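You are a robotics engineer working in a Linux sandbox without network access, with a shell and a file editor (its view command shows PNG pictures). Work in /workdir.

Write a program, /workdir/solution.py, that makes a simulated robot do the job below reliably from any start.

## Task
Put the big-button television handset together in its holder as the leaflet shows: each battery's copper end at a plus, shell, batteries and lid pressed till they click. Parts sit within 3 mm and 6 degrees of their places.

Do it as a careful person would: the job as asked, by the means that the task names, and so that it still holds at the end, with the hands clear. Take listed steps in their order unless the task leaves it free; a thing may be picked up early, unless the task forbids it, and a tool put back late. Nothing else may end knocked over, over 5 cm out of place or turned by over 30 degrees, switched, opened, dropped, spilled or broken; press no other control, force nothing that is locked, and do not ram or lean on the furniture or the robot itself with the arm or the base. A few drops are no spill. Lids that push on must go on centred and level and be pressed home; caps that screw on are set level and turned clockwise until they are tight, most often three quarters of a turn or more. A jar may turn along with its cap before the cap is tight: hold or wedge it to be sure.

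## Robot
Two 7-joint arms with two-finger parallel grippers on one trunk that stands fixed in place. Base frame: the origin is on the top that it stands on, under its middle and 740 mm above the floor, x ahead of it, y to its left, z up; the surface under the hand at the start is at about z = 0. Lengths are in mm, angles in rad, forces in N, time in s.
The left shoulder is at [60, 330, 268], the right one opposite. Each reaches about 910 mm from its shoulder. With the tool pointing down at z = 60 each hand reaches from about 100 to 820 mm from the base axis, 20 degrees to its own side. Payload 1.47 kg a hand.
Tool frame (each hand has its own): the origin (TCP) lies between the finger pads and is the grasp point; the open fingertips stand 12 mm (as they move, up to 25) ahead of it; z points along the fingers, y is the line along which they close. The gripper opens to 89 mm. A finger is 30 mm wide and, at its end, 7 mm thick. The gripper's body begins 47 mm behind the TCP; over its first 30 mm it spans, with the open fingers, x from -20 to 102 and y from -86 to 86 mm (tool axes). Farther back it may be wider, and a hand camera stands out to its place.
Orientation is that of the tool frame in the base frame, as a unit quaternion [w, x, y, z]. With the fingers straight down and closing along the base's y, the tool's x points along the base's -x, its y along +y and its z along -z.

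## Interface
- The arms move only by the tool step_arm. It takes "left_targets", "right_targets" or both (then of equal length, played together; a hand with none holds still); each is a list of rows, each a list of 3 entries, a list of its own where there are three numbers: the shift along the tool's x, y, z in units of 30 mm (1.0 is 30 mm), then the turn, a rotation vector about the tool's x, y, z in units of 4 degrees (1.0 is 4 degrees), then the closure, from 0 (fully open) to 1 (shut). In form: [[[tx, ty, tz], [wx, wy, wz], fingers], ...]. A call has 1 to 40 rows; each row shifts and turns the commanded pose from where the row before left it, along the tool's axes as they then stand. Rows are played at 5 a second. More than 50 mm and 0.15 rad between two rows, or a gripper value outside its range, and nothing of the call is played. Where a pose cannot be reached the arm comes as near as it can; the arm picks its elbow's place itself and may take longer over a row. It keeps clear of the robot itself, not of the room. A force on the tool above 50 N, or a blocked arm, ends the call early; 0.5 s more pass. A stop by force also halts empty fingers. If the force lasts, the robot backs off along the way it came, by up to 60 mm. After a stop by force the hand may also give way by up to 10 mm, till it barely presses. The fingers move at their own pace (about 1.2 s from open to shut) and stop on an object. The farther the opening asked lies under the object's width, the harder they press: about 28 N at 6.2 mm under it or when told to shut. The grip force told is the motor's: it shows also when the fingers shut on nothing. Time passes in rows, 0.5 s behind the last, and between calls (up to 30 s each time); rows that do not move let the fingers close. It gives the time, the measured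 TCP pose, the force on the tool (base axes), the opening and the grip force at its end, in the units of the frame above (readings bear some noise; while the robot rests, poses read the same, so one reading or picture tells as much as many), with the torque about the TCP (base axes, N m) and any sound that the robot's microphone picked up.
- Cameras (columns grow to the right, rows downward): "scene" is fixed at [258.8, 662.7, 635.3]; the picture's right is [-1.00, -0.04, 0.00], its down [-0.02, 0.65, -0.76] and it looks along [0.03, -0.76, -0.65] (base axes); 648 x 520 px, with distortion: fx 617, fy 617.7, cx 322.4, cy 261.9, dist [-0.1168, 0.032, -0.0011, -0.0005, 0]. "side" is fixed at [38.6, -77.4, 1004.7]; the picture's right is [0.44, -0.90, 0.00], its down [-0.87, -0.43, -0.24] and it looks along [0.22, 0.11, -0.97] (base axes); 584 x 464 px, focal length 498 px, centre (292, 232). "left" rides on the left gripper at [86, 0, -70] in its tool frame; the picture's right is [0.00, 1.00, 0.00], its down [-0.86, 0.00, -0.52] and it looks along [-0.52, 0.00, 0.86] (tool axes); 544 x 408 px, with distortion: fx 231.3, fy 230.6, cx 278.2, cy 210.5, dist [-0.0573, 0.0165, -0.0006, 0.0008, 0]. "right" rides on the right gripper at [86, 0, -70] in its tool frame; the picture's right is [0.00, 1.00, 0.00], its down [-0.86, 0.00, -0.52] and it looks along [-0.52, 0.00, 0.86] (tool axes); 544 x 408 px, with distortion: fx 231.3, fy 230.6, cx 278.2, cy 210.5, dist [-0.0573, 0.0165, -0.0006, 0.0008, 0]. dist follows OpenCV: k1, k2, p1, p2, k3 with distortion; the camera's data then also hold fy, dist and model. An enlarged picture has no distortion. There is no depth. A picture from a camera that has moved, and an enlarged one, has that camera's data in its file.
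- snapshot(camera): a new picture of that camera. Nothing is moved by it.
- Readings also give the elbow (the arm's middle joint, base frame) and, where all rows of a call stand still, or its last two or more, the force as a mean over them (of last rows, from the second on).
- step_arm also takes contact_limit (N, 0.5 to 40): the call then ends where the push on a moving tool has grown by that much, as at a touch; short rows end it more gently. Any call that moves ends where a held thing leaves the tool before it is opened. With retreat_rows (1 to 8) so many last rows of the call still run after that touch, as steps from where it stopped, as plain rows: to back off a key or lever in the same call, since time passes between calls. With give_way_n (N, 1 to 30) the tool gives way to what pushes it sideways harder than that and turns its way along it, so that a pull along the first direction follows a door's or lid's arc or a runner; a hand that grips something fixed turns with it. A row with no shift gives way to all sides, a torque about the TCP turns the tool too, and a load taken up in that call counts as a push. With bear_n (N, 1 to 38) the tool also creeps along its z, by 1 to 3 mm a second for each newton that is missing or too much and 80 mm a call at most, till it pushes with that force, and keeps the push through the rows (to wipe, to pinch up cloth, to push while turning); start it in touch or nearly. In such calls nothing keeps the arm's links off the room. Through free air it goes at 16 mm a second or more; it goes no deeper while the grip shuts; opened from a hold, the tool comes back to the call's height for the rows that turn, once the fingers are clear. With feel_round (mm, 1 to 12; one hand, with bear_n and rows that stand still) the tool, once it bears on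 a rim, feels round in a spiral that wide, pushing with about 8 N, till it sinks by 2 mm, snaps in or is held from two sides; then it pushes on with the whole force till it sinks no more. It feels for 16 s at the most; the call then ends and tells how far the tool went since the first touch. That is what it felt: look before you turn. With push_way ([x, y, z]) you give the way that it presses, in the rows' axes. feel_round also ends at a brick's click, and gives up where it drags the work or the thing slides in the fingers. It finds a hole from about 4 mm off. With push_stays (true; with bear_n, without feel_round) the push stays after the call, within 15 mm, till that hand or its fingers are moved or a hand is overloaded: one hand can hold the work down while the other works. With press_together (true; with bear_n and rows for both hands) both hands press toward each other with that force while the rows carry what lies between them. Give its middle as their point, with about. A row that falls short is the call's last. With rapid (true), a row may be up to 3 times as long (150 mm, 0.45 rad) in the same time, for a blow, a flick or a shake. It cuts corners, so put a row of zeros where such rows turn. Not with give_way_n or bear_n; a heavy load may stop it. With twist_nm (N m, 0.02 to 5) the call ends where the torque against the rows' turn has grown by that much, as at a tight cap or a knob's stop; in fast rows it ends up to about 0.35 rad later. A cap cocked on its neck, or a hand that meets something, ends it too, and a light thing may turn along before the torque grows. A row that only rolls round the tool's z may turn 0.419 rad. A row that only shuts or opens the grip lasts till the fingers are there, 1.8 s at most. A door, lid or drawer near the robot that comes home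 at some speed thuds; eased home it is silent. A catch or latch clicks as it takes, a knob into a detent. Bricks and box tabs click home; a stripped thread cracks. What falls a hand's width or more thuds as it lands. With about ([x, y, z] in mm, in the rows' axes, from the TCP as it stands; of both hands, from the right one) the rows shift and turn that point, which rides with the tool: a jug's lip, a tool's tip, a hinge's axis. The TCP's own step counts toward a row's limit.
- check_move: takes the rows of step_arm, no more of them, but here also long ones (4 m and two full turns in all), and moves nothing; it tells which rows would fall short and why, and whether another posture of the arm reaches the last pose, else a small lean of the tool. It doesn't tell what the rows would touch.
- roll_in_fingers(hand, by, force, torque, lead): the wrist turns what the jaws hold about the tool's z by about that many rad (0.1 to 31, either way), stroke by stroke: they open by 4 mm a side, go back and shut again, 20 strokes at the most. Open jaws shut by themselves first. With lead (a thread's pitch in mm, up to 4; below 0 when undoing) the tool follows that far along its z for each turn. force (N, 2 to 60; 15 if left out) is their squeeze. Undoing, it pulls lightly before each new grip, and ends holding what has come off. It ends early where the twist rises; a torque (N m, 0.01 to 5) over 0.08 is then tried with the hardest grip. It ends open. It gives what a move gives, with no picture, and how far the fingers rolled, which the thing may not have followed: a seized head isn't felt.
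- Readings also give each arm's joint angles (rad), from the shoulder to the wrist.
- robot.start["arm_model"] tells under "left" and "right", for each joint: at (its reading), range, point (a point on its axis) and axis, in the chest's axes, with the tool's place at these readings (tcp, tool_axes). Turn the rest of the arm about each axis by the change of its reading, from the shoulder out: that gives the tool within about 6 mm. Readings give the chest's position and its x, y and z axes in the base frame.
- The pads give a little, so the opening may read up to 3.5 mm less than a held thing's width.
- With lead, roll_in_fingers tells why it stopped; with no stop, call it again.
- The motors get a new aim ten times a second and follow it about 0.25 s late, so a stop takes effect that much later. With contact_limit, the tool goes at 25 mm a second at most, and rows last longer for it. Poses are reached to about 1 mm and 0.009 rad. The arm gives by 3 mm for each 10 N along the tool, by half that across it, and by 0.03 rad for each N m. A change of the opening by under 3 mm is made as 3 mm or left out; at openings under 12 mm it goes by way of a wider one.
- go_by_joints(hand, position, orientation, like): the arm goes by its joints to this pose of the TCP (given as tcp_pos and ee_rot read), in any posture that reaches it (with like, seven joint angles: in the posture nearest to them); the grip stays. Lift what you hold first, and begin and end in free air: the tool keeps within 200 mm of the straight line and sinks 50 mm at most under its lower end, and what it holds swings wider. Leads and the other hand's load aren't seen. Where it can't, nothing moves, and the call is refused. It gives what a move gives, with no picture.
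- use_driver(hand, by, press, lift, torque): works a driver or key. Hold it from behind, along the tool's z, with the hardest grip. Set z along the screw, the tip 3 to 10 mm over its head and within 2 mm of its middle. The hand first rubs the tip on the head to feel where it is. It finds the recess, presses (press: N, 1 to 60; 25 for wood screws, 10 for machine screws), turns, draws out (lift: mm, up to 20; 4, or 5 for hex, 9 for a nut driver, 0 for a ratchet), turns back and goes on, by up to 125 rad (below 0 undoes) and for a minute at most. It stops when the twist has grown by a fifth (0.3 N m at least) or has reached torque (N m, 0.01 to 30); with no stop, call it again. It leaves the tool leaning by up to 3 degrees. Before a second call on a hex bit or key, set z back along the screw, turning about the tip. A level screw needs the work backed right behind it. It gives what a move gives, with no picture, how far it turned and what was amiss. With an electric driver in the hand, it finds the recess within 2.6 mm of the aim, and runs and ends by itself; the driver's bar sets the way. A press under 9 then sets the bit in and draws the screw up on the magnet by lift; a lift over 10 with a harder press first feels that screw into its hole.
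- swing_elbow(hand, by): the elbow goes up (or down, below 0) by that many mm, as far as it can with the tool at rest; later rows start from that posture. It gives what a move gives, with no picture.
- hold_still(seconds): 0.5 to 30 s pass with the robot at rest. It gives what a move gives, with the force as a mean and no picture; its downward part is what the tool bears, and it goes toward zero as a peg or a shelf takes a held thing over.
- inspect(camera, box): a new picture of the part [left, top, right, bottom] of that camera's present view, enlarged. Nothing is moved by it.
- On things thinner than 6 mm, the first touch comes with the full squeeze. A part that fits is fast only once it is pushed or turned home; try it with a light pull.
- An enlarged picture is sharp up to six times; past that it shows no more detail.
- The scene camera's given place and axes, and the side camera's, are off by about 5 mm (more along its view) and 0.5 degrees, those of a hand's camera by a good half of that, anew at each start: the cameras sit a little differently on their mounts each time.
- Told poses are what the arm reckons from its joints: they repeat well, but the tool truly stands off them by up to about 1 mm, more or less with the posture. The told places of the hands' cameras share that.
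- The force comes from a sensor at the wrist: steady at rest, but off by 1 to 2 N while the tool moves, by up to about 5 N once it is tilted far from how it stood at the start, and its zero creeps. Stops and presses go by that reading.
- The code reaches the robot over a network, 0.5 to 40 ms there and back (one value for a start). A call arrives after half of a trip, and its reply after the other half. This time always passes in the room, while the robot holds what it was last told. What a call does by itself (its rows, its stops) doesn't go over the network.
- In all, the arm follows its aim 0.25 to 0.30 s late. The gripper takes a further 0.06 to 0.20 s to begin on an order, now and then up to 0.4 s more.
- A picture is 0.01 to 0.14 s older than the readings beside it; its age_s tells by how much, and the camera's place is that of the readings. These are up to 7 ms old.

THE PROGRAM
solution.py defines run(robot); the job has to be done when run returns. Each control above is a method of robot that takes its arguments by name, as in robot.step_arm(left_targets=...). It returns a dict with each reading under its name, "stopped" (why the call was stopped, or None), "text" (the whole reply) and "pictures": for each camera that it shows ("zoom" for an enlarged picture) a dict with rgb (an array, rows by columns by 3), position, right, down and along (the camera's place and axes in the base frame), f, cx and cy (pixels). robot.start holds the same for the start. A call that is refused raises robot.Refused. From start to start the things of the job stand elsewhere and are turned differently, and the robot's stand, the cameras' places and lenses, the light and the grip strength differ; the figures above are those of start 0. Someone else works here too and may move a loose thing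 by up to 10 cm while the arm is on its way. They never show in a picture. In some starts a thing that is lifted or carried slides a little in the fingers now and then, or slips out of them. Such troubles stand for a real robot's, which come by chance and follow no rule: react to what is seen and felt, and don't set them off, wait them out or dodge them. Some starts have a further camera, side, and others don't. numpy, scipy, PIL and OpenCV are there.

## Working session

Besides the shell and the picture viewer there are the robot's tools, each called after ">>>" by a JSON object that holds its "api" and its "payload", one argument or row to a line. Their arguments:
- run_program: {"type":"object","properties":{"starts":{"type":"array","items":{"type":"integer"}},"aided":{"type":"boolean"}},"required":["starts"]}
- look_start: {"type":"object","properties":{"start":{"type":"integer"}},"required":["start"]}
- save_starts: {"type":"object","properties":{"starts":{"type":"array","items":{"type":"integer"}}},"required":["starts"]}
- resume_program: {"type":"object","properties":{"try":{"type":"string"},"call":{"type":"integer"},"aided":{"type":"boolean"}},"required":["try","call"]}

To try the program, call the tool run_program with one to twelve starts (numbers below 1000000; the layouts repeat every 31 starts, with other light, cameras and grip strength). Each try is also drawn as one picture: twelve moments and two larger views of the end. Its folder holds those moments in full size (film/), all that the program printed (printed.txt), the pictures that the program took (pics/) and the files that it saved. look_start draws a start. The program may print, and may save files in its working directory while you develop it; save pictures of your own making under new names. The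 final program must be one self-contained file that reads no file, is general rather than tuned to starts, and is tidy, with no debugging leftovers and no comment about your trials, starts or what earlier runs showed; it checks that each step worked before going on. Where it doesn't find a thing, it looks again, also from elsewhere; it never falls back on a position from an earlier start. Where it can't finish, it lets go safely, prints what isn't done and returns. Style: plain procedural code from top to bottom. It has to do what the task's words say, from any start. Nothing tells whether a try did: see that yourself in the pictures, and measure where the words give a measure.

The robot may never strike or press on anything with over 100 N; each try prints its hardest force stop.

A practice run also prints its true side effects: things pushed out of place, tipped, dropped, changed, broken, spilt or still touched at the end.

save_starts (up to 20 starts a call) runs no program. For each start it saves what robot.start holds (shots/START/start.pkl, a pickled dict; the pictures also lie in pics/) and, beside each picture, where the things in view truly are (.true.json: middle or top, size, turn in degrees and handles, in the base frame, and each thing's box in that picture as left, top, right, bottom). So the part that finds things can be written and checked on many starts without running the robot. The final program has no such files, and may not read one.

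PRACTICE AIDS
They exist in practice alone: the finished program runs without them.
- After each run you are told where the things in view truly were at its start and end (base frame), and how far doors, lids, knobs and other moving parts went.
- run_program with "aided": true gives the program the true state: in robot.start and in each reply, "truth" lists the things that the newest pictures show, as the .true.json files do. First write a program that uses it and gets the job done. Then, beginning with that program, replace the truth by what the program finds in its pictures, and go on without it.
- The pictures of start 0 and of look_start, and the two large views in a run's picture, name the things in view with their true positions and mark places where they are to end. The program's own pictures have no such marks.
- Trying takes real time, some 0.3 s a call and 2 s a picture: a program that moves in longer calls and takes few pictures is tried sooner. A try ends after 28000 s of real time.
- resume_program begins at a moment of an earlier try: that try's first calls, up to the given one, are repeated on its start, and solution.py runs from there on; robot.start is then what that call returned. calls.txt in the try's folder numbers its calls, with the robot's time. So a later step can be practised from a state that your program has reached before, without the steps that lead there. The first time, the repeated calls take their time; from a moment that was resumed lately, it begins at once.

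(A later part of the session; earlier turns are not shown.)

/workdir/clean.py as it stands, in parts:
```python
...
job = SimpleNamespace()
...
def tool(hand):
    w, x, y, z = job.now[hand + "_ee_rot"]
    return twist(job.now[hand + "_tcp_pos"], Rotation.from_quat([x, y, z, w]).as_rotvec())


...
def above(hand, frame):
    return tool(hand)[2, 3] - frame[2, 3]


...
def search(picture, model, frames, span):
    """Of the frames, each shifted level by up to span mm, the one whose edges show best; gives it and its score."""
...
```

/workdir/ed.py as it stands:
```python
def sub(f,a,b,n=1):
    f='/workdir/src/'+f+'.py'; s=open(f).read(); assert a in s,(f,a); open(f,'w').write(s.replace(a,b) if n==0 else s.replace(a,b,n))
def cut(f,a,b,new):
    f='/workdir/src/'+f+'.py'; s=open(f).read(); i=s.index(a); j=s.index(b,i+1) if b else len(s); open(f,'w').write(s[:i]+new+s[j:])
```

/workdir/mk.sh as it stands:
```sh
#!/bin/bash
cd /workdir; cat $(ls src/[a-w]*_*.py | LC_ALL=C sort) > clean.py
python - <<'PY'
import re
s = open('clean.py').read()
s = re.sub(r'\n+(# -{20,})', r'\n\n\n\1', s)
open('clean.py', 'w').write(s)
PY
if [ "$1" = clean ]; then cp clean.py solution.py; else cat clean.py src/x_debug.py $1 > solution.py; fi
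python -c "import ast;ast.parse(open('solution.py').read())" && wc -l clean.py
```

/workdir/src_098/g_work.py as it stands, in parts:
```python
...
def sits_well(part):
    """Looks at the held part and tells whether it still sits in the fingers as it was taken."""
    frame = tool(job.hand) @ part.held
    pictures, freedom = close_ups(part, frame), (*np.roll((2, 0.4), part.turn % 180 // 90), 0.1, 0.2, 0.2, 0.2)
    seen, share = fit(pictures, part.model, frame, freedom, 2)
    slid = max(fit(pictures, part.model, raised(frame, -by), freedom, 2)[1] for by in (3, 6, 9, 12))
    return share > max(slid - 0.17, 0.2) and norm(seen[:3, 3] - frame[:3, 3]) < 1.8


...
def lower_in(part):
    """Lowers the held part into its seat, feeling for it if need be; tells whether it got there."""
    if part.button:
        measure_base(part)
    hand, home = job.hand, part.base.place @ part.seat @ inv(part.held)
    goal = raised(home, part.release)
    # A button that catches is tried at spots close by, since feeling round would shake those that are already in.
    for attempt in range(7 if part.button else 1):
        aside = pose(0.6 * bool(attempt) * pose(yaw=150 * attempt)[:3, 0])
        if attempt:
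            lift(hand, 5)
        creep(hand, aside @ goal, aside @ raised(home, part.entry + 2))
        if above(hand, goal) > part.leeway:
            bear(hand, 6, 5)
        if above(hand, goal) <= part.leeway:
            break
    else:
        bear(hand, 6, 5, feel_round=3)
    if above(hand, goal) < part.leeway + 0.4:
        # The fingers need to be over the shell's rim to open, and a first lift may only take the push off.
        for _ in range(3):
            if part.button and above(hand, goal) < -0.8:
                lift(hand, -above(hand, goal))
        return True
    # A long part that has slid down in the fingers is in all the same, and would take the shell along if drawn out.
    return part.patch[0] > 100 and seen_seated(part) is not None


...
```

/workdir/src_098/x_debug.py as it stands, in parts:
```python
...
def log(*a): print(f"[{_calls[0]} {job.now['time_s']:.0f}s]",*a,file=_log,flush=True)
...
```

```bash
cd /workdir; python - <<'E'
from ed import *
sub('g_work','''if part.button and above(hand, goal) < -0.8:''','''if part.button and above(hand, goal) < -0.3:''')
sub('g_work','''    return share > max(slid - 0.17, 0.2) and norm(seen[:3, 3] - frame[:3, 3]) < 1.8
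''','''    if part.patch[0] > 100 and share > 0.6:
        # The fingers centre a part only across its width; a long one shows well where it sits along its length.
        part.held[0, 3] = (inv(tool(job.hand)) @ seen)[0, 3]
        frame = tool(job.hand) @ part.held
    return share > max(slid - 0.17, 0.2) and norm(seen[:3, 3] - frame[:3, 3]) < 1.8
''')
E
grep -n "def sits_well" -A14 src/g_work.py; cat > q.py <<'E'
QUIET=True
E
./mk.sh q.py
```

```text
199:def sits_well(part):
200-    """Looks at the held part and tells whether it still sits in the fingers as it was taken."""
201-    frame = tool(job.hand) @ part.held
202-    pictures, freedom = close_ups(part, frame), (*np.roll((2, 0.4), part.turn % 180 // 90), 0.1, 0.2, 0.2, 0.2)
203-    seen, share = fit(pictures, part.model, frame, freedom, 2)
204-    slid = max(fit(pictures, part.model, raised(frame, -by), freedom, 2)[1] for by in (3, 6, 9, 12))
205-    if part.patch[0] > 100 and share > 0.6:
206-        # The fingers centre a part only across its width; a long one shows well where it sits along its length.
207-        part.held[0, 3] = (inv(tool(job.hand)) @ seen)[0, 3]
208-        frame = tool(job.hand) @ part.held
209-    return share > max(slid - 0.17, 0.2) and norm(seen[:3, 3] - frame[:3, 3]) < 1.8
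210-
211-
212-def measure_base(part):
213-    """Brings the place of what the part goes into up to date, if the camera shows enough of it."""
1362 clean.py
```

>>> {"api": "run_program", "payload": {
  "starts": [226,227,233,216,171,181,235,179]
}}

```text
start 226: the program ran to its end; ended at 668 s after 460 calls; force stops 0; side effects: none; picture: runs/101_start226/film.png
truly, at the start (base frame, mm): round button middle [406.0, 141.0, 8.0], turned -125.0 degrees; rocker button middle [227.0, 164.0, 8.0], turned 42.0 degrees; rocker button middle [277.0, 129.0, 8.0], turned -32.0 degrees; big round button middle [452.0, 65.0, 8.0], turned -114.0 degrees; square button middle [440.0, 210.0, 8.0], turned 95.0 degrees; square button middle [252.0, 74.0, 8.0], turned -79.0 degrees; square button middle [385.0, 101.0, 8.0], turned -82.0 degrees; square button middle [344.0, 114.0, 8.0], turned 160.0 degrees; circuit board middle [449.0, -94.0, 17.0], turned -84.0 degrees; handset back shell middle [176.0, -35.0, 10.0], turned -24.0 degrees; copper-ended battery middle [168.0, -246.0, 5.0], turned -105.0 degrees; copper-ended battery middle [294.0, -228.0, 13.0], turned -90.0 degrees; battery lid middle [360.0, -216.0, 18.0], turned -97.0 degrees; handset leaflet middle [616.0, -65.0, 133.0], turned -89.0 degrees; router middle [574.0, -338.0, 80.0], turned -90.0 degrees; handset front shell middle [355.0, -40.0, 24.0], turned -90.0 degrees
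truly, at the end (base frame, mm): round button middle [367.0, -112.0, 19.0], turned 177.0 degrees; rocker button middle [343.0, -80.0, 19.0], turned 90.0 degrees; rocker button middle [368.0, -79.0, 19.0], turned -90.0 degrees; big round button middle [356.0, -41.0, 19.0], turned -91.0 degrees; square button middle [368.0, -9.0, 19.0], turned 91.0 degrees; square button middle [343.0, -10.0, 19.0], turned -90.0 degrees; square button middle [368.0, 19.0, 19.0], turned -90.0 degrees; square button middle [343.0, 19.0, 19.0], turned -178.0 degrees; circuit board middle [355.0, -40.0, 32.0], turned -90.0 degrees; handset back shell middle [356.0, -39.0, 33.0], turned -90.0 degrees; copper-ended battery middle [363.0, 10.0, 37.0], turned 90.0 degrees; copper-ended battery middle [349.0, 10.0, 37.0], turned -90.0 degrees; battery lid middle [356.0, 10.0, 44.0], turned -90.0 degrees; network plug middle [410.0, -523.0, 7.0], turned -90.0 degrees; video lead middle [294.0, -405.0, 3.0]
down show sits down sits down show down gras down sits down The handset is put together.

start 227: the program ran to its end; ended at 436 s after 327 calls; force stops 0; side effects: none; picture: runs/101_start227/film.png
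truly, at the start (base frame, mm): round button middle [347.0, 118.0, 8.0], turned -114.0 degrees; rocker button middle [223.0, 160.0, 8.0], turned -161.0 degrees; rocker button middle [434.0, 253.0, 8.0], turned 134.0 degrees; big round button middle [288.0, 128.0, 8.0], turned -87.0 degrees; square button middle [443.0, 201.0, 8.0], turned 90.0 degrees; square button middle [287.0, 86.0, 8.0], turned 41.0 degrees; square button middle [343.0, 260.0, 8.0], turned -17.0 degrees; square button middle [370.0, 162.0, 8.0], turned 175.0 degrees; circuit board middle [449.0, -57.0, 17.0], turned -95.0 degrees; handset back shell middle [216.0, -51.0, 10.0], turned -63.0 degrees; copper-ended battery middle [263.0, -238.0, 13.0], turned -96.0 degrees; copper-ended battery middle [312.0, -180.0, 5.0], turned -166.0 degrees; battery lid middle [372.0, -249.0, 18.0], turned -96.0 degrees; handset front shell middle [355.0, -40.0, 24.0], turned -90.0 degrees; ribbed rest middle [449.0, -57.0, 6.0], turned -95.0 degrees; handset leaflet middle [609.0, -56.0, 133.0], turned -90.0 degrees
truly, at the end (base frame, mm): round button middle [366.0, -113.0, 19.0], turned -88.0 degrees; rocker button middle [368.0, -80.0, 19.0], turned 90.0 degrees; rocker button middle [343.0, -80.0, 19.0], turned 90.0 degrees; big round button middle [355.0, -42.0, 19.0], turned -90.0 degrees; square button middle [368.0, -10.0, 19.0], turned 91.0 degrees; square button middle [343.0, -10.0, 19.0], turned 0.0 degrees; square button middle [368.0, 18.0, 19.0], turned -89.0 degrees; square button middle [343.0, 18.0, 19.0], turned -180.0 degrees; circuit board middle [355.0, -40.0, 32.0], turned -90.0 degrees; handset back shell middle [355.0, -40.0, 33.0], turned -90.0 degrees; copper-ended battery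 middle [362.0, 9.0, 37.0], turned 90.0 degrees; copper-ended battery middle [348.0, 9.0, 37.0], turned -90.0 degrees; battery lid middle [355.0, 9.0, 43.0], turned -90.0 degrees; network plug middle [410.0, -523.0, 7.0], turned -90.0 degrees; video lead middle [293.0, -405.0, 3.0]
sits down The handset is put together.

start 233: the program ran to its end; ended at 408 s after 314 calls; force stops 0; side effects: none; picture: runs/101_start233/film.png
truly, at the start (base frame, mm): round button middle [457.0, 206.0, 8.0], turned -96.0 degrees; rocker button middle [212.0, 255.0, 8.0], turned 118.0 degrees; rocker button middle [449.0, 375.0, 8.0], turned -12.0 degrees; big round button middle [343.0, 259.0, 8.0], turned -73.0 degrees; square button middle [452.0, 285.0, 8.0], turned -159.0 degrees; square button middle [287.0, 237.0, 8.0], turned 150.0 degrees; square button middle [294.0, 275.0, 8.0], turned -137.0 degrees; square button middle [348.0, 204.0, 8.0], turned -72.0 degrees; circuit board middle [459.0, 58.0, 17.0], turned -91.0 degrees; handset back shell middle [214.0, 70.0, 10.0], turned 99.0 degrees; copper-ended battery middle [288.0, -35.0, 5.0], turned -99.0 degrees; copper-ended battery middle [331.0, -123.0, 13.0], turned -88.0 degrees; battery lid middle [395.0, -120.0, 18.0], turned -88.0 degrees; handset leaflet middle [607.0, 115.0, 133.0], turned -92.0 degrees; router middle [574.0, -238.0, 80.0], turned -90.0 degrees; ribbed rest middle [459.0, 58.0, 6.0], turned -91.0 degrees
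truly, at the end (base frame, mm): round button middle [367.0, -13.0, 19.0], turned -92.0 degrees; rocker button middle [368.0, 20.0, 19.0], turned 90.0 degrees; rocker button middle [343.0, 20.0, 19.0], turned -90.0 degrees; big round button middle [356.0, 58.0, 19.0], turned -91.0 degrees; square button middle [368.0, 90.0, 19.0], turned -179.0 degrees; square button middle [343.0, 90.0, 19.0], turned 90.0 degrees; square button middle [368.0, 118.0, 19.0], turned 180.0 degrees; square button middle [343.0, 118.0, 19.0], turned -91.0 degrees; circuit board middle [356.0, 59.0, 32.0], turned -90.0 degrees; handset back shell middle [356.0, 60.0, 33.0], turned -90.0 degrees; copper-ended battery middle [348.0, 109.0, 37.0], turned -90.0 degrees; copper-ended battery middle [362.0, 109.0, 37.0], turned 90.0 degrees; battery lid middle [355.0, 109.0, 43.0], turned -90.0 degrees
loca down The handset is put together.

start 216: the program ran to its end; ended at 391 s after 306 calls; force stops 0; side effects: none; picture: runs/101_start216/film.png
truly, at the start (base frame, mm): round button middle [456.0, 78.0, 8.0], turned 9.0 degrees; rocker button middle [255.0, 152.0, 8.0], turned -155.0 degrees; rocker button middle [378.0, 152.0, 8.0], turned -112.0 degrees; big round button middle [312.0, 124.0, 8.0], turned -54.0 degrees; square button middle [450.0, 238.0, 8.0], turned 173.0 degrees; square button middle [124.0, -71.0, 8.0], turned 96.0 degrees; square button middle [248.0, 201.0, 8.0], turned 2.0 degrees; square button middle [260.0, 32.0, 8.0], turned -10.0 degrees; circuit board middle [462.0, -48.0, 17.0], turned -89.0 degrees; handset back shell middle [211.0, -97.0, 10.0], turned 89.0 degrees; copper-ended battery middle [138.0, -138.0, 5.0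], turned -155.0 degrees; copper-ended battery middle [389.0, -286.0, 10.0], turned 120.0 degrees; battery lid middle [452.0, -222.0, 18.0], turned -79.0 degrees; battery rest middle [403.0, -231.0, 9.0], turned -79.0 degrees; router middle [574.0, -338.0, 80.0], turned -90.0 degrees; video plug middle [408.0, -353.0, 6.0], turned -90.0 degrees
truly, at the end (base frame, mm): round button middle [367.0, -112.0, 19.0], turned -2.0 degrees; rocker button middle [343.0, -79.0, 19.0], turned 90.0 degrees; rocker button middle [368.0, -79.0, 19.0], turned -90.0 degrees; big round button middle [356.0, -42.0, 19.0], turned -91.0 degrees; square button middle [368.0, -10.0, 19.0], turned -180.0 degrees; square button middle [343.0, -9.0, 19.0], turned 92.0 degrees; square button middle [368.0, 19.0, 19.0], turned 0.0 degrees; square button middle [343.0, 19.0, 19.0], turned 0.0 degrees; circuit board middle [356.0, -39.0, 32.0], turned -90.0 degrees; handset back shell middle [356.0, -39.0, 33.0], turned -90.0 degrees; copper-ended battery middle [348.0, 10.0, 37.0], turned -89.0 degrees; copper-ended battery middle [363.0, 10.0, 37.0], turned 90.0 degrees; battery lid middle [356.0, 10.0, 44.0], turned -90.0 degrees; network plug middle [410.0, -523.0, 7.0], turned -90.0 degrees; video lead middle [294.0, -405.0, 3.0]
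The handset is put together.

start 171: the program ran to its end; ended at 436 s after 327 calls; force stops 0; side effects: none; picture: runs/101_start171/film.png
truly, at the start (base frame, mm): round button middle [458.0, 206.0, 8.0], turned -96.0 degrees; rocker button middle [212.0, 255.0, 8.0], turned 118.0 degrees; rocker button middle [449.0, 375.0, 8.0], turned -12.0 degrees; big round button middle [343.0, 259.0, 8.0], turned -73.0 degrees; square button middle [453.0, 285.0, 8.0], turned -159.0 degrees; square button middle [287.0, 237.0, 8.0], turned 150.0 degrees; square button middle [294.0, 275.0, 8.0], turned -137.0 degrees; square button middle [348.0, 203.0, 8.0], turned -72.0 degrees; circuit board middle [460.0, 57.0, 17.0], turned -91.0 degrees; handset back shell middle [214.0, 70.0, 10.0], turned 99.0 degrees; copper-ended battery middle [288.0, -35.0, 5.0], turned -99.0 degrees; copper-ended battery middle [331.0, -123.0, 13.0], turned -88.0 degrees; battery lid middle [395.0, -120.0, 18.0], turned -88.0 degrees; handset leaflet middle [607.0, 114.0, 133.0], turned -92.0 degrees; ribbed rest middle [460.0, 57.0, 6.0], turned -91.0 degrees; handset front shell middle [355.0, 60.0, 24.0], turned -90.0 degrees
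truly, at the end (base frame, mm): round button middle [367.0, -14.0, 19.0], turned -86.0 degrees; rocker button middle [368.0, 20.0, 19.0], turned 90.0 degrees; rocker button middle [343.0, 20.0, 19.0], turned -90.0 degrees; big round button middle [356.0, 58.0, 19.0], turned -91.0 degrees; square button middle [368.0, 90.0, 19.0], turned -179.0 degrees; square button middle [343.0, 90.0, 19.0], turned 91.0 degrees; square button middle [368.0, 118.0, 19.0], turned -180.0 degrees; square button middle [343.0, 118.0, 19.0], turned -90.0 degrees; circuit board middle [356.0, 59.0, 32.0], turned -90.0 degrees; handset back shell middle [356.0, 59.0, 33.0], turned -90.0 degrees; copper-ended battery middle [363.0, 108.0, 37.0], turned 90.0 degrees; copper-ended battery middle [348.0, 108.0, 37.0], turned -91.0 degrees; battery lid middle [356.0, 108.0, 43.0], turned -90.0 degrees
down sits down The handset is put together.

start 181: the program ran to its end; ended at 572 s after 408 calls; force stops 0; side effects: none; picture: runs/101_start181/film.png
truly, at the start (base frame, mm): round button middle [402.0, 153.0, 8.0], turned 38.0 degrees; rocker button middle [167.0, 239.0, 8.0], turned -95.0 degrees; rocker button middle [327.0, 254.0, 8.0], turned -82.0 degrees; big round button middle [204.0, 100.0, 8.0], turned -124.0 degrees; square button middle [448.0, 249.0, 8.0], turned -33.0 degrees; square button middle [108.0, 128.0, 8.0], turned -53.0 degrees; square button middle [250.0, 203.0, 8.0], turned -8.0 degrees; square button middle [326.0, 198.0, 8.0], turned -122.0 degrees; circuit board middle [409.0, 6.0, 17.0], turned -89.0 degrees; handset back shell middle [125.0, -56.0, 10.0], turned -98.0 degrees; copper-ended battery middle [211.0, -236.0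, 5.0], turned 133.0 degrees; copper-ended battery middle [340.0, -163.0, 13.0], turned -80.0 degrees; battery lid middle [389.0, -162.0, 18.0], turned -82.0 degrees; handset leaflet middle [569.0, 6.0, 133.0], turned -88.0 degrees; battery rest middle [340.0, -168.0, 9.0], turned -82.0 degrees; router middle [524.0, -288.0, 80.0], turned -90.0 degrees
truly, at the end (base frame, mm): round button middle [316.0, -63.0, 19.0], turned 0.0 degrees; rocker button middle [318.0, -31.0, 19.0], turned -89.0 degrees; rocker button middle [293.0, -31.0, 19.0], turned -90.0 degrees; big round button middle [306.0, 7.0, 19.0], turned -89.0 degrees; square button middle [318.0, 39.0, 19.0], turned 1.0 degrees; square button middle [293.0, 40.0, 19.0], turned 1.0 degrees; square button middle [318.0, 67.0, 19.0], turned 0.0 degrees; square button middle [292.0, 67.0, 19.0], turned -180.0 degrees; circuit board middle [306.0, 9.0, 32.0], turned -90.0 degrees; handset back shell middle [305.0, 10.0, 33.0], turned -90.0 degrees; copper-ended battery middle [298.0, 59.0, 37.0], turned -90.0 degrees; copper-ended battery middle [312.0, 59.0, 37.0], turned 90.0 degrees; battery lid middle [305.0, 59.0, 43.0], turned -90.0 degrees
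down down show gras down loca The handset is put together.

start 235: the program ran to its end; ended at 445 s after 331 calls; force stops 0; side effects: none; picture: runs/101_start235/film.png
truly, at the start (base frame, mm): round button middle [458.0, 24.0, 8.0], turned 145.0 degrees; rocker button middle [290.0, 85.0, 8.0], turned -89.0 degrees; rocker button middle [378.0, 91.0, 8.0], turned -83.0 degrees; big round button middle [287.0, 13.0, 8.0], turned -101.0 degrees; square button middle [435.0, 76.0, 8.0], turned 51.0 degrees; square button middle [155.0, -41.0, 8.0], turned 2.0 degrees; square button middle [324.0, 100.0, 8.0], turned 63.0 degrees; square button middle [391.0, 9.0, 8.0], turned -107.0 degrees; circuit board middle [452.0, -142.0, 17.0], turned -97.0 degrees; handset back shell middle [157.0, -139.0, 10.0], turned 14.0 degrees; copper-ended battery middle [235.0, -300.0, 13.0], turned 103.0 degrees; copper-ended battery middle [273.0, -418.0, 5.0], turned 104.0 degrees; battery lid middle [330.0, -321.0, 18.0], turned -90.0 degrees; handset leaflet middle [625.0, -111.0, 133.0], turned -92.0 degrees; handset front shell middle [355.0, -140.0, 24.0], turned -90.0 degrees; battery rest middle [280.0, -321.0, 9.0], turned -90.0 degrees
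truly, at the end (base frame, mm): round button middle [367.0, -214.0, 19.0], turned 92.0 degrees; rocker button middle [343.0, -181.0, 19.0], turned -90.0 degrees; rocker button middle [368.0, -180.0, 19.0], turned -90.0 degrees; big round button middle [356.0, -142.0, 19.0], turned -90.0 degrees; square button middle [368.0, -111.0, 19.0], turned 1.0 degrees; square button middle [343.0, -110.0, 19.0], turned 0.0 degrees; square button middle [368.0, -83.0, 19.0], turned 0.0 degrees; square button middle [343.0, -83.0, 19.0], turned -90.0 degrees; circuit board middle [356.0, -140.0, 32.0], turned -90.0 degrees; handset back shell middle [356.0, -140.0, 33.0], turned -90.0 degrees; copper-ended battery middle [363.0, -91.0, 37.0], turned 90.0 degrees; copper-ended battery middle [349.0, -91.0, 37.0], turned -90.0 degrees; battery lid middle [356.0, -91.0, 43.0], turned -90.0 degrees; video lead middle [294.0, -505.0, 3.0]; network plug middle [410.0, -623.0, 7.0], turned -90.0 degrees; video plug middle [408.0, -557.0, 6.0], turned -90.0 degrees
down lowe down The handset is put together.

start 179: the program ran to its end; ended at 435 s after 330 calls; force stops 0; side effects: none; picture: runs/101_start179/film.png
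truly, at the start (base frame, mm): round button middle [448.0, 125.0, 8.0], turned -17.0 degrees; rocker button middle [111.0, 97.0, 8.0], turned 115.0 degrees; rocker button middle [448.0, 201.0, 8.0], turned -112.0 degrees; big round button middle [281.0, 139.0, 8.0], turned -20.0 degrees; square button middle [310.0, 219.0, 8.0], turned 141.0 degrees; square button middle [277.0, -37.0, 8.0], turned 21.0 degrees; square button middle [377.0, 218.0, 8.0], turned -66.0 degrees; square button middle [398.0, 137.0, 8.0], turned -89.0 degrees; circuit board middle [447.0, -19.0, 17.0], turned -94.0 degrees; handset back shell middle [192.0, 10.0, 10.0], turned 101.0 degrees; copper-ended battery middle [235.0, -179.0, 10.0], turned 22.0 degrees; copper-ended battery middle [194.0, -286.0, 5.0], turned 34.0 degrees; battery lid middle [379.0, -214.0, 18.0], turned -94.0 degrees; handset front shell middle [355.0, -40.0, 24.0], turned -90.0 degrees; battery rest middle [329.0, -211.0, 9.0], turned -94.0 degrees; handset leaflet middle [609.0, -61.0, 133.0], turned -87.0 degrees
truly, at the end (base frame, mm): round button middle [366.0, -112.0, 19.0], turned 0.0 degrees; rocker button middle [368.0, -79.0, 19.0], turned 90.0 degrees; rocker button middle [343.0, -79.0, 19.0], turned -89.0 degrees; big round button middle [355.0, -41.0, 19.0], turned -1.0 degrees; square button middle [367.0, -9.0, 19.0], turned 90.0 degrees; square button middle [343.0, -9.0, 19.0], turned 0.0 degrees; square button middle [367.0, 19.0, 19.0], turned -90.0 degrees; square button middle [342.0, 19.0, 19.0], turned -90.0 degrees; circuit board middle [355.0, -39.0, 32.0], turned -90.0 degrees; handset back shell middle [355.0, -39.0, 33.0], turned -90.0 degrees; copper-ended battery middle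 [362.0, 10.0, 37.0], turned 90.0 degrees; copper-ended battery middle [348.0, 10.0, 37.0], turned -90.0 degrees; battery lid middle [355.0, 10.0, 43.0], turned -90.0 degrees; network plug middle [410.0, -523.0, 7.0], turned -90.0 degrees; video lead middle [294.0, -405.0, 3.0]
gras down down The handset is put together.
```

```bash
cd /workdir; sed -i "s/>='075'/>='101'/" st2.py; python st2.py | sed -n '/^$/,$p'; python - <<'E'
import re,glob,numpy as np
z=[]
for f in glob.glob('/workdir/runs/101*/log.txt'):
    for l in open(f):
        m=re.search(r'set_opening/let_go\S* 1 \(\S+,\S+,(\S+) y.* o (1[56]\.\d)',l)
        if m and 45<float(m[1])<52: z.append(float(m[1]))
print(len(z),np.percentile(z,[0,5,25,50,75,95,100]))
E
```

```text
101 171 b2 f1 d -1.64 -0.11  0.06 at -2.23 -0.52 -0.40 1st  0.68 -0.02  55.2 y 180 mv -0.10 -0.20  -3.2 seen -0.41 -0.52  23.5
101 179 b0 f0 d -1.82  0.03 -0.02 at -2.30 -0.30  0.55 1st  1.35  0.27  52.2 y-180 mv -0.10  0.00   0.0 seen -0.70  0.02  23.5
101 181 b0 f0 d -1.29  0.07 -0.02 at -2.13  1.15  0.16 1st  1.96  1.03  53.5 y-180 mv  0.00  0.00   0.0 seen  0.08  1.01  23.5
101 216 b0 f0 d -2.13  0.08 -0.05 at -2.58  1.48  0.03 1st  1.32  1.05  52.7 y-180 mv  0.10  0.10  -1.0 seen -0.69  1.07  23.4
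101 226 b2 f1 d -1.81 -0.13 -0.03 at -2.78 -0.27 -0.06 1st  1.14  0.47  55.6 y 180 mv  2.62 -2.58  -2.4 seen  0.68 -1.57  23.3
101 227 b2 f1 d -0.22  0.76 -0.04 at -0.87  2.31  0.15 1st  0.44  1.77  56.6 y 180 mv -0.90 -0.80  -3.3 seen -0.93  1.86  23.5
101 233 b0 f0 d -1.95  0.08  0.02 at -2.13  1.17 -0.01 1st  2.51  0.91  53.4 y-180 mv  0.10  0.10   0.0 seen -0.62  0.98  23.4
101 235 b0 f0 d -0.50  0.13  0.07 at -1.77  0.76  0.48 1st  0.15  0.05  52.8 y  -0 mv  0.00  0.10   0.0 seen  0.09  0.28  23.5
50 [48.     48.218  48.6625 49.01   49.4425 49.8    50.07  ]
```

```bash
cd /workdir; for s in 226 227 171 181 235 179; do echo == $s; grep -B2 "FAILED [sl][io]" runs/101_start$s/log.txt | grep -v "^--" | grep -v "step r\|step l" | sed 's/np.float64//g' | cut -c1-150; grep "FAILED [sg][hr]" runs/101_start$s/log.txt; done
```

```text
== 226
[246 287s] fit#94 sits_well BOARD 0.39 (0.74,0.02,37.99 y-0.06 t-0.2,-0.2) d (0.72,0.44,-0.01 y-0.20 t0.0,0.0)
[246 287s] slid [(0.32), (0.83), (0.24), (0.23)]
[246 287s] !!!! FAILED sits_well circuit board
[319 405s] fit#113 sits_well BATTERY 0.21 (-50.32,-5.93,52.28 y-0.27 t0.0,-0.1) d (-0.70,0.56,-0.00 y0.00 t0.0,0.0)
[319 405s] slid [(0.49), (0.15), 0.0, 0.0]
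[319 405s] !!!! FAILED sits_well first battery
[402 566s] fit#134 sits_well BATTERY 0.44 (-52.12,6.49,52.17 y179.96 t-0.1,0.2) d (2.22,0.26,-0.01 y-0.02 t-0.1,0.0)
[402 566s] slid [0.0, 0.0, 0.0, 0.0]
[402 566s] !!!! FAILED sits_well second battery
[85 89s] !!!! FAILED shows_seated first rocker
[327 415s] !!!! FAILED shows_seated first battery
[371 488s] !!!! FAILED grasp second battery
== 227
[56 56s] fit#34 sits_well BIG 0.65 (1.89,-2.00,22.44 y-89.64 t-0.1,-0.1) d (1.85,0.10,-0.00 y-0.01 t-0.0,-0.0)
[56 56s] slid [(0.38), (0.44), (0.39), (0.34)]
[56 56s] !!!! FAILED sits_well big button
== 171
[257 310s] fit#116 sits_well BATTERY 0.22 (-49.11,-7.28,52.15 y-0.17 t0.4,-0.3) d (-0.31,0.48,0.00 y-0.01 t0.0,0.0)
[257 310s] slid [(0.46), (0.11), 0.0, 0.0]
[257 310s] !!!! FAILED sits_well first battery
== 181
[357 473s] fit#132 locate LID 0.00 (18.97,-163.20,3.77 y168.34 t0.0,0.0) d (3.49,-4.65,-14.10 y-4.00 t0.0,0.0)
[357 473s] !!!! FAILED locate battery lid
[304 380s] !!!! FAILED shows_seated second battery
[314 403s] !!!! FAILED grasp second battery
== 235
[298 378s] !!!! FAILED lower_in battery lid
== 179
[234 276s] !!!! FAILED grasp first battery
```

```bash
cd /workdir; python - <<'E'
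from ed import *
sub('g_work','tells whether it still sits in the fingers as it was taken.','tells whether it sits in the fingers well enough to be put in.')
E
./mk.sh clean; awk 'length>120' solution.py; cp solution.py final_102.py; rm -rf src_102; cp -r src src_102
```

```text
1362 clean.py
```

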